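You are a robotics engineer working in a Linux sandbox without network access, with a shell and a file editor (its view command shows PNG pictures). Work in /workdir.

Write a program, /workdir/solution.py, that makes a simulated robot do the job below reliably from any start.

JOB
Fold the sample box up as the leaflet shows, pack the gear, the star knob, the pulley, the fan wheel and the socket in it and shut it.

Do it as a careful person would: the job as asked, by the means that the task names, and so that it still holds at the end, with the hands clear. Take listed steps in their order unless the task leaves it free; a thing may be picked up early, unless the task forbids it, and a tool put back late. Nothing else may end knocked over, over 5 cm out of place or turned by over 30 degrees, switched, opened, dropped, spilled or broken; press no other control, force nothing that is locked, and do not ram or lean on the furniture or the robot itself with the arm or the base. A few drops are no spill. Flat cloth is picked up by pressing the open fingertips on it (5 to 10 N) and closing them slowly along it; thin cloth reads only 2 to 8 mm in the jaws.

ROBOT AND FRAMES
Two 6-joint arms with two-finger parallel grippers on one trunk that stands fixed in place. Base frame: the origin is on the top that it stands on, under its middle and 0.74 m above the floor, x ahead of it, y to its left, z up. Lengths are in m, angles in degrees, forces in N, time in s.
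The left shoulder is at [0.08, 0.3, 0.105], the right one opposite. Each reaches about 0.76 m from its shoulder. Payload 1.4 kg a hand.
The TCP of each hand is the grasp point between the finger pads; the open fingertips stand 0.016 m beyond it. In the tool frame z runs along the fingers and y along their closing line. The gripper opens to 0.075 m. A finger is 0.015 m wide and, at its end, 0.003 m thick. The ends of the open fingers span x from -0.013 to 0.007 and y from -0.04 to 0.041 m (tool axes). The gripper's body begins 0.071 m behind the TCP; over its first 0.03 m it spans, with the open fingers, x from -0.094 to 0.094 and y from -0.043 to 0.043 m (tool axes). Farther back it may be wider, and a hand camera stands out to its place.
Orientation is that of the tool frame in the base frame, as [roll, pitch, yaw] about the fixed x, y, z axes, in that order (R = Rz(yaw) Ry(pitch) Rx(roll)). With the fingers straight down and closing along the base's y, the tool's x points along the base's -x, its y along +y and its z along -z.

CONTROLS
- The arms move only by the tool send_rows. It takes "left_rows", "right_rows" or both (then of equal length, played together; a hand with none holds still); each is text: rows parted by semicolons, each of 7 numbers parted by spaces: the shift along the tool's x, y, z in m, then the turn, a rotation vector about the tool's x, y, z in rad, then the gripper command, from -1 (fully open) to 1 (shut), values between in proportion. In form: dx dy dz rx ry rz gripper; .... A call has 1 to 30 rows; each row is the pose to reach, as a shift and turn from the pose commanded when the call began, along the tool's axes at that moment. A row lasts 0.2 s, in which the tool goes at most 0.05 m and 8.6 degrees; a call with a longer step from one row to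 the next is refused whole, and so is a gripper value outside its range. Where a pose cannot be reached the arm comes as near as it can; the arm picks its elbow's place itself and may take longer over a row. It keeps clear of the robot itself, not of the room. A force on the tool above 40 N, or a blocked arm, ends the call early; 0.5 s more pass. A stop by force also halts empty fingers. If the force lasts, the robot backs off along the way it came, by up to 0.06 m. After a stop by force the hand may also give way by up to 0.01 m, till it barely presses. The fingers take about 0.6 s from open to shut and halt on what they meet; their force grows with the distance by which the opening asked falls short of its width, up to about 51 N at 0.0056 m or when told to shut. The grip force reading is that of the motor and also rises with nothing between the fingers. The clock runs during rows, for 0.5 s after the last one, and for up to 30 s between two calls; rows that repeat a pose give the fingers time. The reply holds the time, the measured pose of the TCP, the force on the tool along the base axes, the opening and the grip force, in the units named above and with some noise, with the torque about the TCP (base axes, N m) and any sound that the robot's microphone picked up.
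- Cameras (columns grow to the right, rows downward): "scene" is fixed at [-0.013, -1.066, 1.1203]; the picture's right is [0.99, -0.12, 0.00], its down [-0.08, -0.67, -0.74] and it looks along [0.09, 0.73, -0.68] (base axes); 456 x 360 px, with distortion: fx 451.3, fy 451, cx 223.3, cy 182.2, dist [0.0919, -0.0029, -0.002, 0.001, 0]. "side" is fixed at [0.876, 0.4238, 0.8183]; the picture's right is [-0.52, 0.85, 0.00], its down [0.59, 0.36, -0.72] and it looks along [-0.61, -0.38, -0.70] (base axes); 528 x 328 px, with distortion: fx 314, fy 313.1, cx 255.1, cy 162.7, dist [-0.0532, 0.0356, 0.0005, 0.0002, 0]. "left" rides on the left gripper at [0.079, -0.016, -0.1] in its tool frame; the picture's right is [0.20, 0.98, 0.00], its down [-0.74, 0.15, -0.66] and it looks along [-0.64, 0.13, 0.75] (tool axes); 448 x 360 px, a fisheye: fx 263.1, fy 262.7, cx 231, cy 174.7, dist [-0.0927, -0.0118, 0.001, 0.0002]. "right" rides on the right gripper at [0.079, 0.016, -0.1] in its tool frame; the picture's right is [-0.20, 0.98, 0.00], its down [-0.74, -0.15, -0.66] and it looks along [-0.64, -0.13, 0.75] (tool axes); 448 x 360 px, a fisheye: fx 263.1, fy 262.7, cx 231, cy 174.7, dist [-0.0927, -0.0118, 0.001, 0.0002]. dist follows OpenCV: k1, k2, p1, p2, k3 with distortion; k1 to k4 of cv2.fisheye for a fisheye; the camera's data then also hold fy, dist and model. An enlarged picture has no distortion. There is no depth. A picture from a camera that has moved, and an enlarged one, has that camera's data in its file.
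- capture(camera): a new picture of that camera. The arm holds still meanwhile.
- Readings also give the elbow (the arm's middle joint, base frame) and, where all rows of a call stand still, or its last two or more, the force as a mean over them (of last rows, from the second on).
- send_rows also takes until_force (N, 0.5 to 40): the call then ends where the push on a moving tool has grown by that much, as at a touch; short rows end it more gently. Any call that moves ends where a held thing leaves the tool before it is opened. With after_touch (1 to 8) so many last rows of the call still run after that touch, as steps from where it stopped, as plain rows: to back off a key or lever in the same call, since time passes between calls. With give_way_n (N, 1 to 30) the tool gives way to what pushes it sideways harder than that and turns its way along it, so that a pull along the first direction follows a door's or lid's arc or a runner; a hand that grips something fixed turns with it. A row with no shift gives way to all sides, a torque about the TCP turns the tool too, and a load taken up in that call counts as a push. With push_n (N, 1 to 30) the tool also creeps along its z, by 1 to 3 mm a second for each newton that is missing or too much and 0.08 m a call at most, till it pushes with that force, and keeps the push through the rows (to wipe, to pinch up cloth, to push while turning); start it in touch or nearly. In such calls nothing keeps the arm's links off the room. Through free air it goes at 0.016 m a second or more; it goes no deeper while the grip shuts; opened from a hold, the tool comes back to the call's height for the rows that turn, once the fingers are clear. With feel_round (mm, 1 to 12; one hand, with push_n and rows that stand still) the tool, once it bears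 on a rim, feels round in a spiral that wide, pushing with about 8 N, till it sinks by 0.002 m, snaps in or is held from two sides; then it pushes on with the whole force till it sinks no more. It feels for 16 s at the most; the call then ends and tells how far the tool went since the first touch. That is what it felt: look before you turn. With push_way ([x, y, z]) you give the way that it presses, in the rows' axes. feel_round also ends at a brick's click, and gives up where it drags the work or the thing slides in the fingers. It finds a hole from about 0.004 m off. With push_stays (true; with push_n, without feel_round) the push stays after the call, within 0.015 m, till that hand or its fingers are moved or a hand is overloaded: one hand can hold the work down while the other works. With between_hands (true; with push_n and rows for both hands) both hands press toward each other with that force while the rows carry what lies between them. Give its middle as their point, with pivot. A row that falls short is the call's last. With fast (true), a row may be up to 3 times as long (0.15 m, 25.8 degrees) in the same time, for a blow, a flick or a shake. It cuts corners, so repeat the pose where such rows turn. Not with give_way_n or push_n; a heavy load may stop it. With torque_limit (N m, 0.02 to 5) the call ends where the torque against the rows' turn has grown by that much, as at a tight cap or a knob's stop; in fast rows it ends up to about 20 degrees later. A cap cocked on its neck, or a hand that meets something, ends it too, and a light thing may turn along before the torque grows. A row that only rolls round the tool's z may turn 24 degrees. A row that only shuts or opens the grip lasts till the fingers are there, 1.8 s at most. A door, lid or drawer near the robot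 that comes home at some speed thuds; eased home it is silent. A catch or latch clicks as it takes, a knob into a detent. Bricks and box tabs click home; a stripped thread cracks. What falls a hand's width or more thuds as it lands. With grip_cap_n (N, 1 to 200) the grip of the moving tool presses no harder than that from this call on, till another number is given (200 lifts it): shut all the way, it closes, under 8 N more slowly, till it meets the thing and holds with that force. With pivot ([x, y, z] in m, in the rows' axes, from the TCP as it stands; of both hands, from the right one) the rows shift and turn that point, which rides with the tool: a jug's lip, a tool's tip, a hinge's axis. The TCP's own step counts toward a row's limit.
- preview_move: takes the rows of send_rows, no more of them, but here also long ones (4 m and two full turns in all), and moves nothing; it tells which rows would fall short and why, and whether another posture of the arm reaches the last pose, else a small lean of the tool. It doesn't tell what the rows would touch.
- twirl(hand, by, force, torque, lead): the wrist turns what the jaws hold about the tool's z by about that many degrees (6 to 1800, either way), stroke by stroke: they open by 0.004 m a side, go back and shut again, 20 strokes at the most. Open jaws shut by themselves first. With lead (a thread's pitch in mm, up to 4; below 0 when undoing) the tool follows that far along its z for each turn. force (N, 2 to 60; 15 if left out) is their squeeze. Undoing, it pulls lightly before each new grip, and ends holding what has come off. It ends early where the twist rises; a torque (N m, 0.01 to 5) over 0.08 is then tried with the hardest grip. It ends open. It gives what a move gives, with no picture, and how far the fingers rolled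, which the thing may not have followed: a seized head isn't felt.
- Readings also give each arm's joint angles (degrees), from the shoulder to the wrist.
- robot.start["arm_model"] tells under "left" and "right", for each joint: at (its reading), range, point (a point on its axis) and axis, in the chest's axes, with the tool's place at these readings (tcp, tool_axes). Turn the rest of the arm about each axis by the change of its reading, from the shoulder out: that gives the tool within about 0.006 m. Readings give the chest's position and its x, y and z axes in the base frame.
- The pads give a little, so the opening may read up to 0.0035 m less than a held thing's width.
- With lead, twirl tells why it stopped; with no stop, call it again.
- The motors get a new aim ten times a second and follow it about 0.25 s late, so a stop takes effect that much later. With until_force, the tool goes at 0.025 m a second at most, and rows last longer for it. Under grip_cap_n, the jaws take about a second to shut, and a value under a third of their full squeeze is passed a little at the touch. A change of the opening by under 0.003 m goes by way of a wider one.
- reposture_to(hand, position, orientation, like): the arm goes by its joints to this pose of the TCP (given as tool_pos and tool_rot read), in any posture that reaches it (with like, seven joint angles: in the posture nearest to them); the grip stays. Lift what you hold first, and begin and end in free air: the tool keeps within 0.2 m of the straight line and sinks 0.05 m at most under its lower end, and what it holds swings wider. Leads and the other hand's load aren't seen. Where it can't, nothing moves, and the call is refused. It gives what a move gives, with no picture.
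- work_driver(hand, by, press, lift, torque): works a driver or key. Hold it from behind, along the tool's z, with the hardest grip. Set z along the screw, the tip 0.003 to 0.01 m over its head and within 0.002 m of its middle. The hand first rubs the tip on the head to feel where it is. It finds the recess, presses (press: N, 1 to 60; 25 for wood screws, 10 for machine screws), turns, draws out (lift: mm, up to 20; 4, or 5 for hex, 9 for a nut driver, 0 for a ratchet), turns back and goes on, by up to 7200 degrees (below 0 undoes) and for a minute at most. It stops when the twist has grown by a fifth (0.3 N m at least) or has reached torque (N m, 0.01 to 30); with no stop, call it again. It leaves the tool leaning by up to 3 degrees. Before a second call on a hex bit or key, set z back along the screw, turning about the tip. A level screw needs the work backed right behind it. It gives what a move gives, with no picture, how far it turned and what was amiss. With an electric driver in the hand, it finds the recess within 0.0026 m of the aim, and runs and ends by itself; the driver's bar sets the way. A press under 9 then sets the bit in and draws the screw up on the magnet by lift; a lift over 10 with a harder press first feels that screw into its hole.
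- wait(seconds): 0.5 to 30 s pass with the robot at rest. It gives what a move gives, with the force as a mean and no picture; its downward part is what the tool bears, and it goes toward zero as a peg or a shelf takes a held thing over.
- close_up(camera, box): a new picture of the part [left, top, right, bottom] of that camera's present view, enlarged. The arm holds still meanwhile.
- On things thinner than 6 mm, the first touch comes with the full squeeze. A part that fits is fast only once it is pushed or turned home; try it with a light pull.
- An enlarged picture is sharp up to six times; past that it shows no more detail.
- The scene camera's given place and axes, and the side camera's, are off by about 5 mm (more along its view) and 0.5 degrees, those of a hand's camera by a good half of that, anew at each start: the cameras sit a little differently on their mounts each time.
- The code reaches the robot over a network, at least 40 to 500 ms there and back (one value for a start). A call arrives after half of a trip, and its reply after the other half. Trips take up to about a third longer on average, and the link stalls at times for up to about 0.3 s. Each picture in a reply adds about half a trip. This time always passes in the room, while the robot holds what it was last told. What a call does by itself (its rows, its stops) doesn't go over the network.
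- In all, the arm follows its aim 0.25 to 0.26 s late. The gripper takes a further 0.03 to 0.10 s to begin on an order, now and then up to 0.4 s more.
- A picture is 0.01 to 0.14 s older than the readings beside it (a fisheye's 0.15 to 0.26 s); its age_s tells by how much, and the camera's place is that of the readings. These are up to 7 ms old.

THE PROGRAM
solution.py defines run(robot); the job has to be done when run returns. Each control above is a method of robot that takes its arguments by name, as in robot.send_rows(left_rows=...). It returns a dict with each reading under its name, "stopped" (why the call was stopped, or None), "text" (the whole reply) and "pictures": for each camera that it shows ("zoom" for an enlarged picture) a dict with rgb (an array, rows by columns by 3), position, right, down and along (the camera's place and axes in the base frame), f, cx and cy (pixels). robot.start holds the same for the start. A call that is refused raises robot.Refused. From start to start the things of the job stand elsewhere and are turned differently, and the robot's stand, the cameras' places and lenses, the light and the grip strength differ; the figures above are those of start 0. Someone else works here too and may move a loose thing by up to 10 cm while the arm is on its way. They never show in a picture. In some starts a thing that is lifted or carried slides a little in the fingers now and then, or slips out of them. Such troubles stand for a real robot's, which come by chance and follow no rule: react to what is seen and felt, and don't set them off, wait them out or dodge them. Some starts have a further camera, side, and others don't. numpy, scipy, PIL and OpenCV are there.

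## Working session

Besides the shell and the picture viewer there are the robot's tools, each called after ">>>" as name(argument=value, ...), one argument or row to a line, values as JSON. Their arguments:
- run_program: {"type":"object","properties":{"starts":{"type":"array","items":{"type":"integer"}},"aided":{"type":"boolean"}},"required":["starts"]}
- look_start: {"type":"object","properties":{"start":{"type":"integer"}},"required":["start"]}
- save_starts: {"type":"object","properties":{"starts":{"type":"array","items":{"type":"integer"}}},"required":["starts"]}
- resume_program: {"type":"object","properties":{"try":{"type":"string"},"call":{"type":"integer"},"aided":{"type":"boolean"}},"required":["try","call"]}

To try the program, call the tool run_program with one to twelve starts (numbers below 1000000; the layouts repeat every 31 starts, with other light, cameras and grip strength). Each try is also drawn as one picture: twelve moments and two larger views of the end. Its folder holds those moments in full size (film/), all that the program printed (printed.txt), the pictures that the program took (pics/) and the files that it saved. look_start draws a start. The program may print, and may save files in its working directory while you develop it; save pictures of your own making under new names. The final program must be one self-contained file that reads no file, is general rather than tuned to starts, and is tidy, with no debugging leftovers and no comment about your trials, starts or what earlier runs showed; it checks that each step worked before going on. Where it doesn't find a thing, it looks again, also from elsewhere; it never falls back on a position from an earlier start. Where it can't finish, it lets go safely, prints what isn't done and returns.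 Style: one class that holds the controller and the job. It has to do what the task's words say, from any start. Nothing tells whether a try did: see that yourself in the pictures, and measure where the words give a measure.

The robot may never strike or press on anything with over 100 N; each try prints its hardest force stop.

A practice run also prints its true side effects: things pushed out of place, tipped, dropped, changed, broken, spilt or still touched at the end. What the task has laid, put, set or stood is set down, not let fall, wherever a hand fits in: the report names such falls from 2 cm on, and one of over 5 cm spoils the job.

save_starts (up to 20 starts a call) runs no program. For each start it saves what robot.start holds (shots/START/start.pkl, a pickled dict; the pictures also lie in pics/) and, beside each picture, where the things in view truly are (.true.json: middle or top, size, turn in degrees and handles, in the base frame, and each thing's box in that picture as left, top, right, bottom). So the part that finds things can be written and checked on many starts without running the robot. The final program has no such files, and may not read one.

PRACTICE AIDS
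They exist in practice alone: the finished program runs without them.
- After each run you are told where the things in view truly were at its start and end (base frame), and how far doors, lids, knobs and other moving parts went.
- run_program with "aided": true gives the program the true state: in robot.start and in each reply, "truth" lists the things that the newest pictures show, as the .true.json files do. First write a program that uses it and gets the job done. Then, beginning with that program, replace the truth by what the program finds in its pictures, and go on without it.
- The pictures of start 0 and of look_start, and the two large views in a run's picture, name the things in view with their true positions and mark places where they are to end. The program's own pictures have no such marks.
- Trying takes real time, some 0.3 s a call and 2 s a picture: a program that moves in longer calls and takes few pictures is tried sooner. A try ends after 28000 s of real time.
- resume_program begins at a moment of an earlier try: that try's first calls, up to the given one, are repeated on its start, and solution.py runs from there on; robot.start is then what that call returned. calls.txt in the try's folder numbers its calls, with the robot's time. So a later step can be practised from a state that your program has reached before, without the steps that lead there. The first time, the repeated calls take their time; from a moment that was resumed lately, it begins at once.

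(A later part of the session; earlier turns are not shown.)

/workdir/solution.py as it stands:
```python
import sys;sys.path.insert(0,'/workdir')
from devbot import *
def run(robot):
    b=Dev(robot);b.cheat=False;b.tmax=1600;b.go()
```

```bash
cd /workdir; sed -n 400,712p final.py
```

```text
def grey_of(rgb):
    """The logarithmic colour cast of a picture that is mostly grey."""
    logs = np.log(cv2.GaussianBlur(np.float32(rgb), (0, 0), 1) + 4).reshape(-1, 3)
    cast = logs - logs.mean(1, keepdims=True)
    return np.median(cast[(logs[:, 1] > np.median(logs[:, 1])) & (np.abs(cast[:, 0] - cast[:, 2]) < 0.4)], 0)


def ramp(values, low, high):
    return np.clip((values - low) / (high - low), 0, 1)


def make_view(picture, camera, grey, robot_balls):
    """A picture with its colours, its card-coloured parts and, for each pixel, how far one can see past the robot."""
    colour = np.log(cv2.GaussianBlur(np.float32(picture['rgb']), (0, 0), 0.8) + 4) - np.float32(grey)
    warmth, redness = colour[..., 0] - colour[..., 2], colour[..., 0] - colour[..., 1]
    card = ramp(warmth, 0.13, 0.40) * ramp(redness - 0.6 * warmth, 0.12, 0.02) * ramp(redness, -0.05, 0.03)
    view = View(picture, camera, colour, card, colour[..., :2].mean(-1), np.zeros_like(card))
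    view.range[4:-4, 4:-4] = np.inf
    rows, columns = np.indices(card.shape)
    view.range[np.hypot(columns - picture['cx'], rows - picture['cy']) > 0.9 * picture['f']] = 0
    distance = np.linalg.norm(robot_balls[:, :3] - camera[:3, 3], axis=1)
    for (u, v), far, radius in zip(pixels(view, robot_balls[:, :3]), distance, robot_balls[:, 3]):
        size = 1.08 * picture['f'] * radius / far
        if far > radius + 30:
            part = np.s_[max(0, int(v - size)):max(0, int(v + size) + 1), max(0, int(u - size)):max(0, int(u + size) + 1)]
            covered = np.hypot(columns[part] - u, rows[part] - v) < size
            view.range[part][covered] = np.minimum(view.range[part][covered], far - radius / 2)
    return view


def pixels(view, points):
    """Where points of the base frame show in a view."""
    lens = view.picture
    x, y, z = np.moveaxis(apply(inv(view.pose), points), -1, 0)
    k = lens.get('dist', np.zeros(5))
    if lens.get('model') == 'fisheye':
        radius = np.hypot(x, y) + 1e-9
        angle = np.arctan2(radius, z)
        scale = angle * np.polyval([*k[::-1], 1], np.minimum(angle, 1.1) ** 2) / radius
        x, y = x * scale, y * scale
    else:
        x, y = x / np.maximum(z, 1), y / np.maximum(z, 1)
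        square = np.minimum(x * x + y * y, 1.2)
        scale = np.polyval([k[4], k[1], k[0], 1], square) + 2 * (k[2] * y + k[3] * x)
        x, y = x * scale + k[3] * square, y * scale + k[2] * square
    return np.stack([lens['cx'] + lens['f'] * x, lens['cy'] + lens.get('fy', lens['f']) * y], -1)


def lookup(image, uv):
    """The image's values at pixel positions; NaN outside it."""
    return map_coordinates(image, [uv[..., 1], uv[..., 0]], order=1, cval=np.nan)


def in_sight(view, points):
    """Which points lie in the picture and are not hidden by the robot."""
    uv = pixels(view, points)
    return np.linalg.norm(points - view.pose[:3, 3], axis=-1) < map_coordinates(view.range, [uv[..., 1], uv[..., 0]], order=0)


def ground_grid(middle, radius, spacing, height=0.0):
    """A square of points on a level plane; the first index runs along x."""
    span = np.arange(-radius, radius, spacing)
    return np.stack(np.meshgrid(middle[0] + span, middle[1] + span, [height], indexing='ij'), -1)[:, :, 0]


def seen(view, image, points):
    """An image's values at points of the base frame; NaN where they are out of sight."""
    return np.where(in_sight(view, points), lookup(image, pixels(view, points)), np.nan)


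def card_depth(poses, eye, points):
    """How far behind each point its line of sight first meets the card; infinite if it doesn't."""
    eyes = np.einsum('kji,kj->ki', poses[:, :3, :3], eye - poses[:, :3, 3])[:, None]
    rays = unit(points - eye) @ poses[:, :3, :3]
    length = (CARD / 2 - eyes[..., 2]) / (rays[..., 2] + 1e-9)
    spots = eyes[..., :2] + length[..., None] * rays[..., :2] - PLAN_CORNER
    column, row = np.moveaxis(np.clip(spots + 0.5, 0, np.array(PLAN.shape[::-1]) - 1).astype(int), -1, 0)
    hit = (PLAN[row, column] == np.arange(len(poses))[:, None]) & (length > 0)
    return np.where(hit, length, np.inf).min(0) - np.linalg.norm(points - eye, axis=1)


def placed(box, folds):
    """All panels' poses in the base frame."""
    return box @ np.array(list(panel_poses(folds).values()))


def visible_edges(view, poses, names=NAMES):
    """The card's edges that a view should show: outer ones against the background, the others against card behind."""
    rims = RIMS[np.isin(RIMS[:, 6], [NAMES.index(name) for name in names])]
    owner, eye = rims[:, 6].astype(int), view.pose[:3, 3]
    R = poses[owner, :3, :3]
    points, outward = (R @ rims[:, :3, None])[..., 0] + poses[owner, :3, 3], (R @ rims[:, 3:6, None])[..., 0]
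    across = np.cross(unit(points - eye), np.cross(R[..., 2], outward))
    endwise = np.linalg.norm(across, axis=1) < 0.3
    across = unit(across) * np.where((across * outward).sum(1) < 0, -1, 1)[:, None]
    points = points + across * CARD / 2 * np.abs((across * R[..., 2]).sum(1, keepdims=True))
    behind = card_depth(poses, eye, points + 4 * across)
    keep = ~endwise & (behind > 9) & (card_depth(poses, eye, points - 2 * across) > -7) & in_sight(view, points)
    return Edges(points[keep], across[keep], owner[keep], np.isinf(behind[keep]))


def find_edges(view, edges, reach):
    """How far from where it is expected each edge shows, within reach, and how clearly (0 to 1)."""
    uv = pixels(view, edges.points)
    step = pixels(view, edges.points + edges.across) - uv
    spacing = max(0.5, 0.5 / np.median(np.linalg.norm(step, axis=1))) if len(uv) else 1
    offsets = np.arange(-int(reach / spacing) - 5, int(reach / spacing) + 6) * spacing
    line = uv[:, None] + offsets[:, None] * step[:, None]
    card, shade = lookup(view.card, line), lookup(view.shade, line)
    inner = np.abs(shade[:, :-6] - shade[:, 6:]) / 0.5 * np.minimum(card[:, :-6], card[:, 6:])
    contrast = np.nan_to_num(np.where(edges.outer[:, None], card[:, :-6] - card[:, 6:], inner))
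    contrast = (contrast[:, :-2] + 2 * contrast[:, 1:-1] + contrast[:, 2:]) / 4
    offsets = offsets[4:-4]
    peak = 1 + (np.minimum(contrast, 0.8 + contrast / 5) * (1 - 0.3 * np.abs(offsets) / offsets[-1]))[:, 1:-1].argmax(1)
    before, at, after = (contrast[np.arange(len(peak)), peak + k] for k in (-1, 0, 1))
    between = np.clip((after - before) / 2 / np.maximum(2 * at - before - after, 1e-3), -1, 1)
    return offsets[peak] + between * spacing, ramp(at, 0.15, 0.55)


def robust_step(jacobian, misses, weights, prior, pull, scale):
    """A least-squares step that heeds outliers little, and its information matrix."""
    step = np.zeros(len(prior))
    for _ in range(4):
        trust = weights / (1 + ((misses - jacobian @ step) / scale) ** 2) ** 2
        information = jacobian.T @ (jacobian * trust[:, None])
        step = np.linalg.solve(information + np.diag(prior ** -2.0), jacobian.T @ (trust * misses) + pull / prior ** 2)
    return step, information


def blank_edges(view, blank):
    return visible_edges(view, placed(blank, FLAT))


def finger_edges(view, hand):
    """The outline of the open fingers, as the hand's own camera sees it."""
    points, across = [], []
    for side, (k, count) in product((1, -1), ((0, 8), (1, 3), (3, 8))):
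        a, b = apply(hand, (FINGER_OUTLINE[k:k + 2] + OPEN / 2 * Y) * (1, side, 1))
        points.append(np.linspace(a, b, count + 2)[1:-1])
        across.append(side * unit(np.cross(b - a, points[-1] - view.pose[:3, 3])))
    return Edges(np.vstack(points), np.vstack(across), None, np.ones(len(np.vstack(points)), bool))


def fit_outline(view, edges_of, thing, reaches):
    """The pose in space at which a thing's outline fits a view, how sure that is, and how many of its points fit."""
    for reach in reaches:
        edges = edges_of(view, thing)
        misses, clear = find_edges(view, edges, reach)
        points, across = apply(inv(thing), edges.points), edges.across @ thing[:3, :3]
        step, information = robust_step(np.c_[across, np.cross(points, across)], misses, clear * edges.outer,
                                        np.repeat([30, 0.15], 3) / reach, np.zeros(6), max(0.8, reach / 3))
        thing = thing @ nudge(step)
    return thing, information, (clear * edges.outer * (np.abs(misses) < 1.5)).sum()


def fit_box(views, box, folds, slack, reaches=(9, 6, 4, 3)):
    """The box's pose and folds that fit the views, each fold within about its slack, and the share of outline that fits."""
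    folds, moved_by = dict(folds), np.zeros(3 + len(NAMES))
    prior = np.array([15, 15, 6] + [slack[name] for name in NAMES])
    for reach in reaches:
        poses = placed(box, folds)
        found = [(edges := visible_edges(view, poses)) + find_edges(view, edges, reach) for view in views]
        points, across, owner, outer, misses, clear = (np.concatenate(column) for column in zip(*found))
        hinges = np.array([apply(T, p.hinge) for T, p in zip(poses, PANELS.values())])
        axes = np.array([T[:3, :3] @ cross(p.out, Z) for T, p in zip(poses, PANELS.values())])
        swings = (np.cross(points[:, None] - hinges, across[:, None]) * axes).sum(-1) * SWINGS[owner]
        turns = np.radians(np.c_[np.cross(points - box[:3, 3], across)[:, 2], swings])
        step, _ = robust_step(np.c_[across[:, :2], turns], misses, clear * np.where(outer, 0.5, 0.15), prior, -moved_by,
                              max(1.2, reach / 2.5))
        moved_by += step
        box = flat_pose(*(box[:2, 3] + step[:2]), bearing(box[:, 0]) + step[2])
        folds = {name: angle + change for (name, angle), change in zip(folds.items(), step[3:])}
        folds['back wall'] += step[3]
    return box, folds, (clear * (np.abs(misses) < 2.2))[outer].sum() / (outer.sum() + 10)


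def evidence(views, box, folds, names):
    """How well the views bear out these panels' places: above 0 speaks for them. No part may show through the lid."""
    poses, total = placed(box, folds), 0
    dots = np.vstack([apply(poses[NAMES.index(name)], DOTS[name][::2]) for name in names])
    for view in views:
        edges = visible_edges(view, poses, names)
        total += ((find_edges(view, edges, 1.5)[1] - 0.35) * np.where(edges.outer, 1, 0.6)).sum()
        total -= np.nansum(1 - seen(view, view.card, dots)) / 2
        if 'lid' in names:
            total -= 1.5 * (seen(view, view.card, apply(poses[NAMES.index('lid')], LID_FACE)) < 0.3).sum()
    return total


def likely_poses(views, folds, middle, radius, yaws):
    """Poses around a middle at which the box would cover the most card in the views, best first."""
    poses = panel_poses(folds)
    dots = np.vstack([apply(poses[name], DOTS[name][::6]) for name in PANELS])
    grid, count, scores = ground_grid(middle, radius + 400, 4), int(radius / 2), 0
    for view in views:
        ground = np.nan_to_num(seen(view, view.card, grid) - 0.5)
        eye, sums = view.pose[:3, 3], []
        for yaw in yaws:
            points = apply(flat_pose(*middle[:2], yaw), dots)
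            shadows = eye + (points - eye) * eye[2] / (eye[2] - points[:, 2:])
            cells = np.clip((shadows[:, :2] - middle[:2] + 402) / 4, 0, len(grid) - count).astype(int)
            sums.append(sum(ground[i:i + count, j:j + count] for i, j in cells))
        scores = scores + np.array(sums)
    peaks = np.argwhere(scores == maximum_filter(scores, (3, 7, 7)))
    return [flat_pose(middle[0] - radius + 4 * i, middle[1] - radius + 4 * j, yaws[k])
            for k, i, j in sorted(peaks, key=lambda peak: -scores[tuple(peak)])[:4]]


def find_blank(views):
    """The pose of the flat blank, from the view that shows it best."""
    fits = [fit_box([view], guess, FLAT, dict.fromkeys(PANELS, 0.1), (22, 16, 11, 7, 5, 3))
            for view, first in product(views, (0, 180))
            for guess in likely_poses([view], FLAT, (270, 0), 280, np.arange(first, first + 180, 4))[:3]]
    return max(fits, key=lambda fit: fit[2])[0]


def find_table_edge(views, box):
    """The outward direction of the table's edge in front of the box, and its distance from the robot."""
    bearings, distances = bearing(-box[:, 1]) + np.arange(-50, 51), np.arange(80, 400, 2.0)
    grid = ground_grid(box[:3, 3], 450, 2)
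    shades = [np.where(np.abs(seen(view, view.colour[..., 0] - view.colour[..., 2], grid)) < 0.22,
                       seen(view, view.shade, grid), np.nan) for view in views]
    scores = np.zeros((len(bearings), len(distances)))
    for row, angle in zip(scores, bearings):
        lines = distances[:, None, None] * heading(angle) + np.arange(-350, 350, 5)[:, None] * heading(angle + 90)
        i, j = np.moveaxis(np.clip(lines[..., :2] / 2 + 225.5, 0, 449).astype(int), -1, 0)
        for shade in shades:
            cut = shade[i, j]
            row[2:-2] += np.clip(np.nan_to_num(cut[:-4] - cut[4:]), -0.1, 0.25).sum(1)
    i, j = np.unravel_index(gaussian_filter(scores, (0.5, 1)).argmax(), scores.shape)
    return heading(bearings[i]), distances[j] + heading(bearings[i]) @ box[:3, 3]


def find_board(views):
    """The corners of the green board."""
    grid = ground_grid((330, 100), 600, 3, BOARD_HEIGHT)
    greens = [seen(view, np.float32(view.colour[..., 1] - view.colour[..., ::2].max(-1) > 0.06)
                   * (view.colour[..., 1] - view.colour[..., 0] > 0.22), grid) for view in views]
    green = cv2.morphologyEx(np.uint8(mean_of(greens) > 0.5), cv2.MORPH_OPEN, np.ones((3, 3)))
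    count, labels, stats, _ = cv2.connectedComponentsWithStats(cv2.dilate(green, np.ones((9, 9))))
    if count < 2 or stats[1:, 4].max() < 1500:
        raise Trouble('the board with the parts was not found')
    points = grid[(labels == 1 + stats[1:, 4].argmax()) & (green > 0)]
    return cv2.boxPoints(cv2.minAreaRect(np.float32(points[:, :2])))


def mean_of(images):
    """The mean of the images where they have values; 0 where none has."""
    return np.nansum(images, 0) / np.maximum(1, np.isfinite(images).sum(0))


def likeness(view, name):
    """An image that is higher by about 1 on a part than around it."""
    red, green, blue = np.moveaxis(view.colour, -1, 0)
    tint = np.ptp(view.colour, axis=-1)
    if name == 'gear':
        return 1.4 * view.shade - tint
    if name == 'star knob':
        return -0.7 * view.shade - 1.5 * tint
    if name == 'pulley':
        return ramp(red - green, 0.33, 0.45) * ramp(green - blue, 0.2, 0.3)
    if name == 'socket':
        return ramp(red - green, 0.4, 0.75) * ramp(green - blue, 0.35, 0.2)
    return ramp(blue - green, 0.15, 0.35)


def find_part(name, views, middle, radius, allowed):
    """The likeliest place of a part near a middle (at its height), the bearing of a straight side, and how clearly it shows."""
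    spacing = max(1.5, radius / 90)
    grid = ground_grid(middle, radius + 40, spacing, middle[2] + PART_HEIGHT * (0.7 if name == 'star knob' else 0.9))
    images, scores = [seen(view, likeness(view, name), grid) for view in views], []

    def patch_mean(image, size):
        disc = cv2.getStructuringElement(cv2.MORPH_ELLIPSE, (2 * round(size / spacing) + 1,) * 2).astype(np.float32)
        total, count = (cv2.filter2D(np.float32(part), -1, disc, borderType=cv2.BORDER_CONSTANT)
                        for part in (np.nan_to_num(image), np.isfinite(image)))
        return np.where(count > 0.8 * disc.sum(), total / np.maximum(count, 1), np.nan)

    for image in images:
        ring = [np.roll(patch_mean(image, 5), np.int32(np.round(30 / spacing * heading(a)[:2])), (0, 1)) for a in range(0, 360, 45)]
        ring = np.sort(np.nan_to_num(ring, nan=-np.inf), 0)
        scores.append(np.where(np.isfinite(ring[2]), patch_mean(image, 19) - ring[-2], np.nan))
    score = mean_of(scores) * (np.hypot(*np.moveaxis(grid - middle, -1, 0)[:2]) < radius) * allowed(grid)
    top = grid[np.unravel_index(score.argmax(), score.shape)]
    near = np.linalg.norm(grid - top, axis=-1) < 29
    image = mean_of(images)
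    inside = ramp(image[near], *np.percentile(image[near], (25, 75)) + (0, 1e-6)) > 0.5
    slopes = np.tensordot((1, 1j), np.gradient(gaussian_filter(image, 0.7)), 1)[near]
    yaw = np.angle((slopes ** 4 / (np.abs(slopes) ** 2 + 1e-9)).sum(), deg=True) / 4
    return Part(np.r_[grid[near][inside | ~inside.any()][:, :2].mean(0), middle[2]], yaw), score.max()


def find_gear(views, middle, radius, allowed):
    """Like find_part for the gear, which is as pale as the table: it is known by the dark hole in its hub."""
    def ring(image, size):
        return [np.roll(image, np.int32(np.round(size * heading(a)[:2])), (0, 1)) for a in range(0, 360, 30)]

    grid, scores = ground_grid(middle, radius + 15, 1, middle[2] + PART_HEIGHT), []
    for view in views:
        shade, tint = (seen(view, image, grid) for image in (view.shade, np.ptp(view.colour, axis=-1)))
        face = np.median(ring(shade, 12), 0)
        pale = ramp(np.max(ring(tint, 5) + ring(tint, 11), 0), 0.42, 0.3) * ramp(face - np.percentile(view.shade, 90), -0.8, -0.5)
        scores.append(2 * pale * (np.min(ring(shade, 4.5) + [face], 0) - shade))
    score = mean_of(scores) * (np.hypot(*np.moveaxis(grid - middle, -1, 0)[:2]) < radius) * allowed(grid)
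    return Part(np.r_[grid[np.unravel_index(score.argmax(), score.shape)][:2], middle[2]], 0.0), score.max()


# ---------------------------------------------------------------- the controller and the job

Way = namedtuple('Way', 'pose width force', defaults=(0.0, np.zeros(3)))
Option = namedtuple('Option', 'cost hand ways choice')
Rated = namedtuple('Rated', 'merit option bulk')
Plan = namedtuple('Plan', 'merit work hold result mishaps', defaults=((),))
```

```bash
cd /workdir; cat src/c_ctl.py
```

```text
# ---------------------------------------------------------------- the controller and the job

Way = namedtuple('Way', 'pose width force', defaults=(0.0, np.zeros(3)))
Option = namedtuple('Option', 'cost hand ways choice')
Rated = namedtuple('Rated', 'merit option bulk')
Plan = namedtuple('Plan', 'merit work hold result mishaps', defaults=((),))
Route = namedtuple('Route', 'freedom stops')
Task = namedtuple('Task', 'what step done')

HOVER = 70.0
CARRY_GRIP = 22
PARKING = {'left': 15, 'right': -55}
WORK_MIDDLE = np.array([300.0, -10, 0])
DETOURS = np.random.default_rng(0).normal(0, 0.35, (240, 6))


def moved(way, d):
    return way._replace(pose=shifted(way.pose, d))


def astride(rear_tip, lean, width, force, side, slant, along):
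    """A way with the jaws closing in the box's long section, given by the fingertip nearer to the lid."""
    fingers, slant = leaning(90, lean), slant * np.interp(abs(lean), [0, 40], [0.5, 1])
    middle = rear_tip - leaning(90, lean + 90) * width / 2 - fingers * 6 * abs(sin(slant)) + X * along
    return Way(tool(middle, fingers * cos(slant) + X * sin(slant), side * X), width, force)


def around(point, turn, lean, height, width):
    """A way with the jaws around a part that lies at a point, or this high above that."""
    return Way(tool(point + (2.5 + 6 * sin(lean) + height) * Z, leaning(turn + 180, lean), heading(turn)), width)


def on_panel(name, y, gap, *angles):
    """A point on the middle line of a panel, a gap outside it, and the inward direction; angles as for lid_folds."""
    T = panel_poses({**FLAT, **lid_folds(*angles)})[name]
    return apply(T, (0, y, -gap)), T[:3, 2]


def tucking(slope, bend, load, grasp, gap=0, width=30):
    """A way with one fingertip on the lid's flap and the other one over the lid."""
    spot, inward = on_panel('lid flap', 288.5, 0.5 + gap, 88, slope - 88, bend)
    return astride(spot + leaning(90, 130) * width, 40, width, load * (inward - 0.3 * Z), *grasp)


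class BoxPacker:
    def __init__(self, robot):
        self.robot = robot
        self.reading = robot.start
        self.arms = dict(NOMINAL)
        self.first_postures = {hand: self.joints(hand) for hand in HANDS}
        self.commanded = {hand: self.read_pose(hand) for hand in HANDS}
        self.aim = {hand: Way(self.read_pose(hand), self.width(hand)) for hand in HANDS}
        self.holder = None
        self.box = np.eye(4)
        self.folds = dict(FLAT)
        self.outward, self.edge = X, np.inf
        self.board = None
        self.parts = {}
        self.load = None
        self.fallen = set()
        self.clicks = 0
        self.locked = set()
        self.whim = 0.0
        self.dice = np.random.default_rng(0)
        self.lenses = robot.start['pictures']
        self.greys = {camera: grey_of(picture['rgb']) for camera, picture in self.lenses.items()}
        self.fixed = [camera for camera in self.lenses if camera not in HANDS]
        self.mounts = {camera: camera_pose(picture) for camera, picture in self.lenses.items()}
        self.mounts.update({hand: inv(self.read_pose(hand)) @ self.mounts[hand] for hand in HANDS})

    # ------------------------------------------------------------ readings

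    def read_pose(self, hand):
        roll, pitch, yaw = np.radians(self.reading[f'{hand}_tool_rot'])
        R = spin(2, yaw) @ spin(1, pitch) @ spin(0, roll)
        return pose(R, np.multiply(self.reading[f'{hand}_tool_pos'], 1000)) @ inv(TIP_TO_TCP)

    def joints(self, hand):
        return inverse(NOMINAL[hand], self.read_pose(hand))

    def bulk(self, hand):
        return bulk(self.arms[hand], self.joints(hand))

    def finger_balls(self, hand):
        """Balls (x, y, z, radius) that cover a hand's fingers."""
        T, centres = forward(self.arms[hand], self.joints(hand)), FINGER_BALLS[:, :3] + self.width(hand) / 2 * Y
        return np.vstack([np.c_[apply(T, centres * (1, side, 1)), FINGER_BALLS[:, 3]] for side in (1, -1)])

    def tip(self, hand):
        """Where the fingertips truly are, in the box frame."""
        return inv(self.box) @ forward(self.arms[hand], self.joints(hand))

    def width(self, hand):
        return self.reading[f'{hand}_width'] * 1000

    def call(self, control, **arguments):
        try:
            reply = getattr(self.robot, control)(**arguments)
        except self.robot.Refused as refusal:
            raise Trouble(f'{control} was refused: {refusal}') from None
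        if 'left_tool_pos' in reply:
            self.reading = reply
        self.clicks += str(reply.get('heard')).count('click')
        return reply

    # ------------------------------------------------------------ moving

    def send(self, hand, rows, **options):
        """Plays rows of (joint angles, width). A stop leaves both hands commanded to where they stand."""
        while rows:
            start = inverse(NOMINAL[hand], self.commanded[hand])
            length, angle = apart(self.commanded[hand] @ TIP_TO_TCP, forward(NOMINAL[hand], rows[0][0]) @ TIP_TO_TCP)
            if length > 48 or angle > 8.3:
                rows = [(q, rows[0][1]) for q in np.linspace(start, rows[0][0], int(max(length / 20, angle / 4)) + 2)[1:-1]] + rows
            origin, text = inv(self.commanded[hand] @ TIP_TO_TCP), []
            for q, width in rows[:30]:
                goal = forward(NOMINAL[hand], q)
                step = origin @ goal @ TIP_TO_TCP
                numbers = [*step[:3, 3] / 1000, *to_rotvec(step[:3, :3]), np.clip(1 - 2 * width / OPEN, -1, 1)]
                text.append(' '.join(f'{n:.6f}' for n in numbers))
            reply = self.call('send_rows', **{f'{hand}_rows': ';'.join(text)}, **options)
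            stop, short = reply['stopped'] or '', any(key.startswith(f'{hand} hand out of reach') for key in reply)
            self.commanded[hand] = self.read_pose(hand) if stop or short else goal
            if stop:
                self.commanded[OTHER[hand]] = self.read_pose(OTHER[hand])
                if self.aim[OTHER[hand]].force.any():
                    self.follow(OTHER[hand], [self.aimed(OTHER[hand])])
            if 'left the tool' in stop and not self.load and not short:
                rows = rows[int((re.findall(r'row (\d+)', stop) or [30])[0]) - 1:]
            elif stop or short:
                self.aim[hand] = Way(forward(self.arms[hand], self.joints(hand)), width)
                if 'until_force' in options:
                    return
                raise Trouble(f'the {hand} arm was stopped: {stop or "out of reach"}')
            else:
                rows = rows[30:]

    def follow(self, hand, ways, speed=20, turn=6.5, dwell=1, **options):
        """Takes the fingertips straight from way to way (box frame), aiming past by what the joints give."""
        rows, last = [], self.aim[hand]
        for way in ways:
            way = Way(self.box @ way.pose, way.width, self.box[:3, :3] @ way.force)
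            length, angle = apart(last.pose @ TIP_TO_TCP, way.pose @ TIP_TO_TCP)
            count = int(max(length / speed, angle / turn, np.linalg.norm(way.force - last.force) / 3)) + 1
            for t in np.arange(1, count + 1) / count:
                q = inverse(self.arms[hand], blend(last.pose, way.pose, t))
                q = q + give(self.arms[hand], q, last.force + t * (way.force - last.force))
                if joint_room(q) < -0.02:
                    raise Trouble(f'the {hand} arm cannot reach')
                rows.append((q, last.width + t * (way.width - last.width)))
            last = way
        self.aim[hand] = last
        self.send(hand, rows + rows[-1:] * dwell, **options)

    def aimed(self, hand):
        """The way that a hand was last sent to, in the box frame."""
        aim = self.aim[hand]
        return Way(inv(self.box) @ aim.pose, aim.width, aim.force @ self.box[:3, :3])

    def trim(self, hand, most=4.0):
        """Pushes harder or less hard, by a few newtons at most, till the fingertips are where they were sent."""
        way = self.aimed(hand)
        push, q = unit(way.force), self.joints(hand)
        gives = (inv(self.box) @ forward(self.arms[hand], q + give(self.arms[hand], q, self.box[:3, :3] @ push)) - self.tip(hand))[:3, 3] @ push
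        extra = 0.0
        for _ in range(3):
            lag = (way.pose - self.tip(hand))[:3, 3] @ push
            if abs(lag) < 1.2 or abs(extra) >= most:
                break
            extra = np.clip(extra + lag / gives, -most, most)
            self.follow(hand, [way._replace(force=way.force + extra * push)])
        return 1 + extra / np.linalg.norm(way.force)

    def grip(self, hand, width, force=200, dwell=3):
        self.aim[hand] = self.aim[hand]._replace(width=width)
        self.follow(hand, [self.aimed(hand)], dwell=dwell, grip_cap_n=force)

    def obstacles(self, without=(), folds=None, move=np.eye(4)):
        """Points on the card that stands off the table, on the parts and on the robot's post, in the base frame."""
        poses = panel_poses({**self.folds, **(folds or {})})
        points = np.vstack([apply(self.box @ move @ poses[name], DOTS[name]) for name in PANELS if name not in without])
        tops = [part.place + 18 * heading(a) + PART_HEIGHT * Z for name, part in self.parts.items()
                if name not in without and name != self.load for a in range(0, 360, 45)]
        return np.vstack([points[points[:, 2] > 6], *tops, POST])

    def comfort(self, hand, q, width, points, margins=(8, 15)):
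        """For each posture in q (n, 6): 1 if it has room all round, below 0 if it is impossible."""
        balls = ball_centres(self.arms[hand], q)
        low = balls[..., 2] - RADII
        hands, width = forward(self.arms[hand], q), np.broadcast_to(width, len(q))
        post = np.c_[np.hypot(balls[..., 0], balls[..., 1]) - RADII - np.where(low < 145, 55, 30),
                     np.hypot(hands[:, 0, 3], hands[:, 1, 3]) - width / 2 - 65]
        table = np.maximum(low, balls @ self.outward - RADII - self.edge)[:, BALLS[:, 0] > 0]
        score = np.min([(joint_room(q) - 0.03) / 0.15, post.min(1) / 25, table.min(1) / 15,
                        (own_gap(balls) - 28) / 25], 0)
        open_ones = np.flatnonzero(score > 0)
        for some in np.array_split(open_ones, len(open_ones) // 100 + 1) if len(open_ones) else ():
            fingers = hand_gap(hands[some], width[some], points) - CARD / 2
            arm = (cdist(balls[some].reshape(-1, 3), points).min(1).reshape(len(some), -1) - RADII).min(1)
            score[some] = np.min([score[some], fingers / margins[0], arm / margins[1]], 0)
        return np.minimum(score, 1)

    def freedom(self, hand, q, width, points):
        """How freely an arm swings through the postures q: 1 if it keeps well clear, or as clear as its ends allow."""
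        arm, others = self.arms[hand], self.bulk(OTHER[hand])
        tips, mine = forward(arm, q)[:, :3, 3], bulk(arm, q)
        scores = [self.comfort(hand, q, width, points, (24, 26)), (tips[:, 2] - 12 - width / 5) / 30, (bulk_gap(mine, others) - 10) / 35,
                  ((cdist(tips, others[0]) - RADII).min(1) - width / 2 - 10) / 35]
        if self.load:
            scores.append((cdist(tips + 12 * Z, points).min(1) - 24) / 20)
        score, gone = np.min(scores, 0), np.r_[0, np.cumsum(strides(mine[:, 0]) + 1e-6)]
        ramps = gone[-1] * np.array([0, 0.3, 0.7, 1]).clip((0, 0, 1 - 80 / gone[-1], 1), (0, 80 / gone[-1], 1, 1))
        wanted, least = (np.interp(gone, ramps, [min(score[0], k), k, k, min(score[-1], k)]) for k in (1, 0))
        return ((score - least + 0.03) / (wanted - least + 0.03)).min()

    def leg(self, hand, start, goal, width):
        """The route between two postures, straight or over one more posture. A long detour has to be worth it."""
        points, best = np.vstack([self.obstacles(), self.finger_balls(OTHER[hand])[:, :3]]), Route(0, None)
        detours = sorted(product((0, -20, 20), (0, -12, -25, -40), (0, -15, -30, 15), (0, -25), (0,), (0,)), key=np.linalg.norm)
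        vias = [(start + goal) / 2 + np.radians(detour) for detour in detours]
        vias += [start + t * (goal - start) + detour for t, detour in zip(np.arange(len(DETOURS)) % 9 / 8, DETOURS)]
        for rank, via in enumerate(vias):
            if best.freedom > 0.75 - rank / 600:
                break
            q = np.vstack([np.linspace(start, via, 7), np.linspace(via, goal, 7)[1:]])
            if self.freedom(hand, q, width, points) > best.freedom:
                counts = strides(ball_centres(self.arms[hand], q)) // 14 + 1
                q = np.vstack([np.linspace(a, b, int(count), endpoint=False) for a, b, count in zip(q, q[1:], counts)] + [goal])
                best = max(best, Route(self.freedom(hand, q, width, points), (start, via, goal)), key=lambda route: route.freedom)
        return best

    def route(self, hand, goal, width):
        """Like leg, from where the arm is and if need be by way of its parking place."""
        start, hub = inverse(self.arms[hand], np.array([self.aim[hand].pose, shifted(self.parking(hand), 50 * Z)]))
        width = max(width, self.width(hand))
        best = self.leg(hand, start, goal, width)
        if best.freedom < 0.3:
            first, second = self.leg(hand, start, hub, width), self.leg(hand, hub, goal, width)
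            if min(first.freedom, second.freedom) > best.freedom:
                best = Route(min(first.freedom, second.freedom), first.stops + second.stops[1:])
        return best

    def travel(self, hand, goal, width):
        """Swings the arm by its joints to a fingertip pose (base frame), clear of everything known."""
        distance, angle = apart(self.commanded[hand], self.read_pose(hand))
        if distance > 9 or angle > 2.5:
            self.note(f'RESYNC {distance} {angle}')
            self.commanded[hand] = self.read_pose(hand)
            self.aim[hand] = self.aim[hand]._replace(pose=self.box @ self.tip(hand))
        stops = self.route(hand, inverse(self.arms[hand], goal), width).stops
        if stops is None:
            raise Trouble(f'no free way for the {hand} arm')
        rows = []
        for a, b in zip(stops, stops[1:]):
            path = forward(self.arms[hand], np.linspace(a, b, 13)) @ TIP_TO_TCP
            steps = np.array([apart(A, B) for A, B in zip(path, path[1:])])
            rows += [(q, width) for q in np.linspace(a, b, int(12 * (steps / (44, 7.8)).max()) + 2)[1:]]
        self.aim[hand] = Way(goal, width)
        self.send(hand, rows + rows[-1:], grip_cap_n=CARRY_GRIP if self.load else 200)
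        if self.stretch(hand, goal) > 0:
            self.call('wait', seconds=3)

    def stretch(self, hand, T):
        """Above 0 where the arm is so nearly straight that the hand takes long to come to rest."""
        return max(0, 1 - np.degrees(inverse(self.arms[hand], T)[2]) / 50)

    def parking(self, hand):
        return tool(FOOT[hand] + 280 * heading(PARKING[hand]) + 140 * Z, leaning(PARKING[hand], 20), -heading(PARKING[hand]))

    def park(self, hand):
        if hand == self.holder:
            self.let_go()
        if apart(self.aim[hand].pose, self.parking(hand))[0] > 5:
            self.travel(hand, self.parking(hand), 0)

    # ------------------------------------------------------------ choosing hands and postures

    def rate(self, options, scenes):
        """The possible options, best first. scenes gives the obstacles for each way; the last one serves for the rest."""
        rated = []
        for hand in HANDS:
            own = [option for option in options if option.hand == hand]
            if not own:
                continue
            q = inverse(self.arms[hand], self.box @ np.array([[way.pose for way in option.ways] for option in own]))
            score = np.where(joint_room(q).min(1) > 0, 1.0, -1.0)
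            for k in range(q.shape[1]):
                left = np.flatnonzero(score > 0)
                widths = [own[i].ways[k].width for i in left]
                score[left] = np.minimum(score[left], self.comfort(hand, q[left, k], widths, scenes[min(k, len(scenes) - 1)]))
            merit = score - [option.cost for option in own] + self.whim * self.dice.uniform(-1, 1, len(own))
            rated += [Rated(merit[i], own[i], bulk(self.arms[hand], q[i])) for i in np.flatnonzero(score > 0)]
        return sorted(rated, key=lambda r: -r.merit)

    def paired(self, work, partners, result):
        """The plan with the best pair of a rated way to work and a rated posture of the other arm."""
        best, best_merit = None, -np.inf
        for worker in work[:60]:
            free = [p for p in partners if p.option.hand != worker.option.hand][:150]
            if not free or worker.merit + free[0].merit <= best_merit:
                continue
            gaps = bulk_gap(np.array([p.bulk for p in free]), worker.bulk).min(1)
            for partner, gap in zip(free, gaps):
                merit = worker.merit + partner.merit - max(0, 35 - gap) / 20
                if gap > 10 and merit > best_merit:
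                    best, best_merit = Plan(min(worker.merit, partner.merit + 0.2), worker.option, partner.option, result), merit
        if best is None:
            raise Trouble('no posture was found for the arms')
        return best

    def clear_away(self, hand, option):
        """Parks a hand if it is near where the other one is going to be."""
        arm = self.arms[option.hand]
        postures = inverse(arm, self.box @ np.array([way.pose for way in option.ways]))
        if bulk_gap(bulk(arm, postures), self.bulk(hand)).min() < 45:
            self.park(hand)

    def approach(self, hand, way):
        """Travels to a way (box frame); the other arm makes room unless it holds the box."""
        goal = self.box @ way.pose
        if self.holder != OTHER[hand] and self.route(hand, inverse(self.arms[hand], goal), way.width).freedom < 0.3:
            self.park(OTHER[hand])
        self.travel(hand, goal, way.width)

    def alone(self, options, scenes, result):
        """The plan with the best of the options for one hand, while the other one is parked."""
        parked = [Rated(1, Option(0, hand, [], None), bulk(arm, inverse(arm, self.parking(hand)[None]))) for hand, arm in self.arms.items()]
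        return self.paired(self.rate(options, scenes), parked, result)._replace(hold=None)

    def with_holder(self, options, scenes, result, spots, stages, leans=(15, 30), towards=(180, 135, 225, 90, 270)):
        """Like alone, but the other hand presses on one of the spots, clear of the folds in stages."""
        holds = []
        for (rank, spot), hand in product(enumerate(spots), HANDS):
            home = bearing(apply(inv(self.box), FOOT[hand])[:2] - spot)
            slants = [(0, 0)] + list(product(towards, leans))
            for (toward, lean), roll in product(slants, (0, 50, -50, 95, -95)):
                down = tool((*spot, CARD), leaning(home + toward, lean), heading(home + roll))
                ways = [Way(shifted(down, HOVER * Z)), Way(down, 0, -18 * Z)]
                holds.append(Option(rank / 30 + lean / 150 + abs(roll) / 2000, hand, ways, (toward, lean, roll)))
        if self.holder and np.hypot(*(self.tip(self.holder)[:2, 3] - spots).T).min() < 25:
            holds.append(Option(-0.3, self.holder, [self.aimed(self.holder)] * 2, 'stay'))
        points = np.vstack([self.obstacles(folds=folds) for folds in [{}] + stages])
        return self.paired(self.rate(options, scenes), self.rate(holds, [self.obstacles(), points]), result)

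    def arrive(self, hand, way, planned):
        """Brings a hand to a way and checks that the box is still about where it was when that was planned."""
        self.approach(hand, way)
        self.look()
        if np.abs(apply(inv(planned) @ self.box, PANELS['floor'].outline) - PANELS['floor'].outline).max() > 14:
            raise Trouble('the box has been moved')

    def take_up(self, plan):
        """Sets the holding hand down and brings the working hand to its first way."""
        work, hold, planned = plan.work, plan.hold, self.box
        if hold is None:
            self.let_go()
            self.clear_away(OTHER[work.hand], work)
        elif hold.choice != 'stay':
            self.let_go()
            self.clear_away(work.hand, hold)
            self.arrive(hold.hand, hold.ways[0], planned)
            down = hold.ways[1]
            self.holder = hold.hand
            self.follow(hold.hand, [Way(shifted(down.pose, height * Z)) for height in (6, 5, 0)] + [down])
        self.arrive(work.hand, work.ways[0], planned)

    def let_go(self):
        """Lifts the hand that holds the box down."""
        if self.holder:
            hand, self.holder = self.holder, None
            down = self.aimed(hand).pose
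            self.follow(hand, [Way(down), Way(shifted(down, HOVER * Z))], dwell=0)

    def lift_out(self, hand):
        """Takes a hand out of the work, from wherever it is."""
        if hand == self.holder:
            self.let_go()
        here, width = self.tip(hand), min(OPEN, self.width(hand) + 10) * (self.width(hand) > 1)
        if here[2, 3] > 60 and hand_gap((self.box @ here)[None], width, self.obstacles())[0] > 10:
            return
        for back in (35, 15, 0):
            out = here @ pose(p=-back * Z)
            up = shifted(out, max(10, HOVER - out[2, 3]) * Z)
            if joint_room(inverse(self.arms[hand], self.box @ np.array([out, up]))).min() > 0:
                self.aim[hand] = self.aim[hand]._replace(width=width)
                self.follow(hand, [Way(T, width) for T in (here, here, out, up)], speed=12)
                return

    def with_both(self, action):
        """Does something with each hand, the holding one last. One that is hindered tries again after the other."""
        waiting = sorted(HANDS, key=lambda hand: hand == self.holder)
        for _ in range(4):
            if waiting:
                hand = waiting.pop(0)
                try:
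                    action(hand)
                except Trouble:
                    waiting.append(hand)

    def back_off(self):
        self.with_both(self.lift_out)
```

```bash
cd /workdir; cat > lint.py <<'E'
import ast,re,collections
s=open('final.py').read();t=ast.parse(s)
loads=collections.Counter(n.id for n in ast.walk(t) if isinstance(n,ast.Name) and isinstance(n.ctx,ast.Load))
attrs=collections.Counter(n.attr for n in ast.walk(t) if isinstance(n,ast.Attribute) and isinstance(n.ctx,ast.Load))
for n in ast.walk(t):
    if isinstance(n,ast.FunctionDef):
        if not loads[n.name] and not attrs[n.name]: print('unused def',n.name)
        st={x.id for x in ast.walk(n) if isinstance(x,ast.Name) and isinstance(x.ctx,ast.Store)}|{a.arg for a in n.args.args}
        ld={x.id for x in ast.walk(n) if isinstance(x,ast.Name) and isinstance(x.ctx,ast.Load)}
        if st-ld-{'_','self'}: print(n.name,st-ld-{'_','self'})
for n in t.body:
    if isinstance(n,ast.Assign):
        for x in ast.walk(n):
            if isinstance(x,ast.Name) and isinstance(x.ctx,ast.Store) and not loads[x.id] and x.id!='_': print('unused',x.id)
    if isinstance(n,(ast.Import,ast.ImportFrom)):
        for a in n.names:
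            if not loads[a.asname or a.name]: print('import',a.name)
for n in ast.walk(t):
    if isinstance(n,ast.Attribute) and isinstance(n.ctx,ast.Store) and not attrs[n.attr]: print('attr',n.attr)
print(max(map(len,s.splitlines())),sum(len(l)>140 for l in s.splitlines()),[c.name for c in t.body if isinstance(c,ast.ClassDef)],re.findall(r'.*(?:open\(|note\(|mark\(|truth|pickle).*',s))
E
python3 lint.py
```

```text
unused def run
unused def __init__
147 5 ['BoxPacker'] []
```

```bash
cd /workdir; cp final.py solution.py; cp final.py final_v8.py; python3 -c "import solution;print('ok')"; grep "spot star" runs/061_start178/dev.txt; python3 -c "print([n%31 for n in (124061,217403,37296,307122,465347,77601,651041,10334,839400,382711,563633,930368)])"
```

```text
ok
494 spot star knob True sk [-7.5 5.4] in box [-107 522] z [0.008, 0.026] tilt 0
507 spot star knob True sk [-1.1 1.0] in box [51 31] z [0.003, 0.021] tilt 0
[30, 0, 3, 5, 6, 8, 10, 11, 13, 16, 22, 27]
```

>>> run_program(
  starts=[124061,217403,37296,307122,465347,77601,651041,10334,839400,382711,563633,930368],
  aided=false,
)

```text
start 124061: the program ran to its end; ended at 1030 s after 639 calls; force stops 0; side effects: none; picture: runs/062_start124061/film.png
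truly, at the start (base frame, m): sample box middle [0.267, -0.172, 0.002], turned 92.0 degrees; gear middle [0.34, 0.168, 0.017], turned 101.0 degrees; sample box inside top [0.265, -0.172, 0.003], turned 92.0 degrees; star knob middle [0.324, 0.247, 0.017], turned 101.0 degrees; pulley middle [0.263, 0.153, 0.017], turned 101.0 degrees; fan wheel middle [0.247, 0.231, 0.017], turned 101.0 degrees; socket middle [0.187, 0.137, 0.017], turned 101.0 degrees; sample box left front ear middle [0.372, -0.277, 0.002], turned to -0.0 degrees (shut 90.0, open 0.0); sample box left side middle [0.27, -0.281, 0.002], turned to 0.0 degrees (shut 90.0, open 0.0); sample box wall top middle [0.392, -0.167, 0.002], turned to -0.0 degrees (shut 90.0, open 0.0); sample box inner wall middle [0.417, -0.167, 0.002], turned to 0.0 degrees (shut 90.0, open 0.0); sample box front wall middle [0.366, -0.168, 0.002], turned to -0.0 degrees (shut 90.0, open 0.0); sample board middle [0.261, 0.193, 0.004], turned 101.0 degrees; sample box left back ear middle [0.172, -0.284, 0.002], turned to 0.0 degrees (shut 90.0, open 0.0); sample box right front ear middle [0.365, -0.059, 0.002], turned to -0.0 degrees (shut 90.0, open 0.0); sample box back wall middle [0.167, -0.175, 0.002], turned to -0.0 degrees (shut 90.0, open 0.0)
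truly, at the end (base frame, m): sample box middle [0.31, -0.034, 0.002], turned 178.0 degrees; gear middle [0.356, -0.069, 0.012], turned -169.0 degrees; sample box inside top [0.31, -0.036, 0.003], turned 178.0 degrees; star knob middle [0.265, -0.066, 0.012], turned -160.0 degrees; pulley middle [0.36, -0.006, 0.012], turned -166.0 degrees; fan wheel middle [0.267, -0.006, 0.012], turned -154.0 degrees; socket middle [0.311, -0.038, 0.012], turned 178.0 degrees; sample board middle [0.261, 0.193, 0.004], turned 101.0 degrees; box leaflet middle [-0.062, -0.594, 0.133], turned 106.0 degrees; sample box wall top middle [0.312, 0.039, 0.047], turned to 90.4 degrees (shut 90.0, open 0.0); sample box front wall middle [0.312, 0.042, 0.024], turned to 89.3 degrees (shut 90.0, open 0.0); sample box inner wall middle [0.312, 0.035, 0.024], turned to 88.7 degrees (shut 90.0, open 0.0); sample box left front ear middle [0.37, 0.037, 0.024], turned to 89.6 degrees (shut 90.0, open 0.0); sample box right front ear middle [0.254, 0.041, 0.024], turned to 89.6 degrees (shut 90.0, open 0.0); sample box lid flap middle [0.312, 0.031, 0.027], turned to 86.3 degrees (shut 90.0, open 0.0); sample box lid middle [0.309, -0.041, 0.046], turned to 93.2 degrees (shut 90.0, open 0.0)
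truly, parts that move: sample box left front ear turns from 90 (shut) to 0 (open) degrees: -0 at the start, -19.7 to 144.3 on the way, 89.6 at the end; sample box left side turns from 90 (shut) to 0 (open) degrees: 0 at the start, 0 to 143 on the way, 89.9 at the end; sample box wall top turns from 90 (shut) to 0 (open) degrees: -0 at the start, -0 to 101.8 on the way, 90.4 at the end; sample box inner wall turns from 90 (shut) to 0 (open) degrees: 0 at the start, 0 to 108 on the way, 88.7 at the end; sample box front wall turns from 90 (shut) to 0 (open) degrees: -0 at the start, -0 to 91.5 on the way, 89.3 at the end; sample box left back ear turns from 90 (shut) to 0 (open) degrees: 0 at the start, -19.7 to 155.4 on the way, 89.4 at the end; sample box right front ear turns from 90 (shut) to 0 (open) degrees: -0 at the start, -17.9 to 142.6 on the way, 89.6 at the end; sample box back wall turns from 90 (shut) to 0 (open) degrees: -0 at the start, -0.6 to 90.7 on the way, 87.3 at the end

start 217403: the program ran to its end; ended at 1088 s after 601 calls; force stops 0; side effects: none; picture: runs/062_start217403/film.png
truly, at the start (base frame, m): sample box middle [0.187, -0.006, 0.002], turned 45.0 degrees; gear middle [0.409, 0.382, 0.017], turned -132.0 degrees; sample box inside top [0.186, -0.004, 0.003], turned 45.0 degrees; star knob middle [0.355, 0.323, 0.017], turned -132.0 degrees; pulley middle [0.466, 0.33, 0.017], turned -132.0 degrees; fan wheel middle [0.413, 0.27, 0.017], turned -132.0 degrees; socket middle [0.524, 0.278, 0.017], turned -132.0 degrees; sample board middle [0.435, 0.304, 0.004], turned -132.0 degrees; sample box inner wall middle [0.293, -0.113, 0.002], turned to 0.0 degrees (shut 90.0, open 0.0); sample box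 wall top middle [0.275, -0.095, 0.002], turned to -0.0 degrees (shut 90.0, open 0.0); sample box right back ear middle [0.196, 0.141, 0.002], turned to 0.0 degrees (shut 90.0, open 0.0); sample box right side middle [0.265, 0.071, 0.002], turned to 0.0 degrees (shut 90.0, open 0.0); sample box left front ear middle [0.181, -0.155, 0.002], turned to -0.0 degrees (shut 90.0, open 0.0); sample box front wall middle [0.257, -0.076, 0.002], turned to -0.0 degrees (shut 90.0, open 0.0); sample box right lid wing middle [0.12, 0.204, 0.002], turned to 0.0 degrees (shut 90.0, open 0.0); sample box right front ear middle [0.336, -0.002, 0.002], turned to -0.0 degrees (shut 90.0, open 0.0)
truly, at the end (base frame, m): sample box middle [0.31, -0.019, 0.002], turned -1.0 degrees; gear middle [0.264, 0.015, 0.012], turned -138.0 degrees; sample box inside top [0.31, -0.017, 0.003], turned -1.0 degrees; star knob middle [0.357, 0.014, 0.012], turned -137.0 degrees; pulley middle [0.265, -0.045, 0.012], turned -132.0 degrees; fan wheel middle [0.361, -0.051, 0.012], turned -133.0 degrees; socket middle [0.314, -0.014, 0.012], turned -151.0 degrees; sample board middle [0.435, 0.304, 0.004], turned -132.0 degrees; sample box back wall middle [0.311, 0.059, 0.024], turned to 87.3 degrees (shut 90.0, open 0.0); sample box right back ear middle [0.372, 0.054, 0.024], turned to 89.4 degrees (shut 90.0, open 0.0); sample box left back ear middle [0.25, 0.056, 0.024], turned to 89.4 degrees (shut 90.0, open 0.0); sample box lid middle [0.31, -0.012, 0.045], turned to 94.3 degrees (shut 90.0, open 0.0); sample box right lid wing middle [0.391, -0.015, 0.027], turned to 91.0 degrees (shut 90.0, open 0.0); sample box left lid wing middle [0.228, -0.013, 0.027], turned to 92.2 degrees (shut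 90.0, open 0.0); sample box right side middle [0.396, -0.02, 0.024], turned to 90.0 degrees (shut 90.0, open 0.0); sample box left side middle [0.223, -0.017, 0.024], turned to 89.5 degrees (shut 90.0, open 0.0)
truly, parts that move: sample box inner wall turns from 90 (shut) to 0 (open) degrees: 0 at the start, 0 to 106.9 on the way, 87.3 at the end; sample box wall top turns from 90 (shut) to 0 (open) degrees: -0 at the start, -0 to 101.1 on the way, 91.8 at the end; sample box right back ear turns from 90 (shut) to 0 (open) degrees: 0 at the start, -18 to 149.8 on the way, 89.4 at the end; sample box right side turns from 90 (shut) to 0 (open) degrees: 0 at the start, 0 to 142.4 on the way, 90 at the end; sample box left front ear turns from 90 (shut) to 0 (open) degrees: -0 at the start, -14.9 to 140.8 on the way, 89.6 at the end; sample box front wall turns from 90 (shut) to 0 (open) degrees: -0 at the start, -0 to 91 on the way, 89.4 at the end; sample box right lid wing turns from 90 (shut) to 0 (open) degrees: 0 at the start, 0 to 157.1 on the way, 91 at the end; sample box right front ear turns from 90 (shut) to 0 (open) degrees: -0 at the start, -18 to 145.9 on the way, 89.6 at the end
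Trying again to fold the right front ear: no posture was found for the arms.

start 37296: the program ran to its end; ended at 981 s after 609 calls; force stops 0; side effects: none; picture: runs/062_start37296/film.png
truly, at the start (base frame, m): sample box middle [0.214, 0.042, 0.002], turned 62.0 degrees; gear middle [0.636, 0.298, 0.017], turned 138.0 degrees; sample box inside top [0.213, 0.042, 0.003], turned 62.0 degrees; star knob middle [0.576, 0.351, 0.017], turned 138.0 degrees; pulley middle [0.584, 0.24, 0.017], turned 138.0 degrees; fan wheel middle [0.524, 0.293, 0.017], turned 138.0 degrees; socket middle [0.531, 0.182, 0.017], turned 138.0 degrees; sample board middle [0.558, 0.271, 0.004], turned 138.0 degrees; sample box right side middle [0.266, 0.138, 0.002], turned to 0.0 degrees (shut 90.0, open 0.0); sample box right front ear middle [0.356, 0.09, 0.002], turned to -0.0 degrees (shut 90.0, open 0.0); sample box left front ear middle [0.253, -0.103, 0.002], turned to -0.0 degrees (shut 90.0, open 0.0); sample box right back ear middle [0.179, 0.184, 0.002], turned to 0.0 degrees (shut 90.0, open 0.0); sample box inner wall middle [0.347, -0.029, 0.002], turned to 0.0 degrees (shut 90.0, open 0.0); sample box wall top middle [0.325, -0.017, 0.002], turned to -0.0 degrees (shut 90.0, open 0.0); sample box front wall middle [0.302, -0.005, 0.002], turned to -0.0 degrees (shut 90.0, open 0.0); sample box right lid wing middle [0.088, 0.221, 0.002], turned to 0.0 degrees (shut 90.0, open 0.0)
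truly, at the end (base frame, m): sample box middle [0.31, -0.017, 0.002], turned 0.0 degrees; gear middle [0.259, 0.016, 0.012], turned 156.0 degrees; star knob middle [0.357, 0.016, 0.012], turned 146.0 degrees; pulley middle [0.265, -0.046, 0.012], turned 135.0 degrees; fan wheel middle [0.358, -0.048, 0.012], turned 146.0 degrees; socket middle [0.31, -0.014, 0.012], turned -180.0 degrees; sample board middle [0.558, 0.271, 0.004], turned 138.0 degrees; sample box back wall middle [0.309, 0.061, 0.024], turned to 87.2 degrees (shut 90.0, open 0.0); sample box right back ear middle [0.371, 0.057, 0.024], turned to 89.4 degrees (shut 90.0, open 0.0); sample box left back ear middle [0.248, 0.056, 0.024], turned to 89.3 degrees (shut 90.0, open 0.0); sample box lid middle [0.31, -0.009, 0.046], turned to 93.0 degrees (shut 90.0, open 0.0); sample box right lid wing middle [0.391, -0.012, 0.029], turned to 91.9 degrees (shut 90.0, open 0.0); sample box right side middle [0.397, -0.016, 0.024], turned to 89.6 degrees (shut 90.0, open 0.0); sample box left lid wing middle [0.228, -0.013, 0.029], turned to 91.1 degrees (shut 90.0, open 0.0); sample box left side middle [0.223, -0.017, 0.024], turned to 89.4 degrees (shut 90.0, open 0.0)
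truly, parts that move: sample box right side turns from 90 (shut) to 0 (open) degrees: 0 at the start, 0 to 142 on the way, 89.6 at the end; sample box right front ear turns from 90 (shut) to 0 (open) degrees: -0 at the start, -16.8 to 144 on the way, 89.6 at the end; sample box left front ear turns from 90 (shut) to 0 (open) degrees: -0 at the start, -18.8 to 137.2 on the way, 89.6 at the end; sample box right back ear turns from 90 (shut) to 0 (open) degrees: 0 at the start, -16.8 to 153.1 on the way, 89.4 at the end; sample box inner wall turns from 90 (shut) to 0 (open) degrees: 0 at the start, 0 to 108.1 on the way, 89.3 at the end; sample box wall top turns from 90 (shut) to 0 (open) degrees: -0 at the start, -0 to 99.3 on the way, 89.8 at the end; sample box front wall turns from 90 (shut) to 0 (open) degrees: -0 at the start, -0 to 91.5 on the way, 89.3 at the end; sample box right lid wing turns from 90 (shut) to 0 (open) degrees: 0 at the start, 0 to 160.4 on the way, 91.9 at the end

start 307122: the program ran to its end; ended at 918 s after 592 calls; force stops 0; side effects: none; picture: runs/062_start307122/film.png
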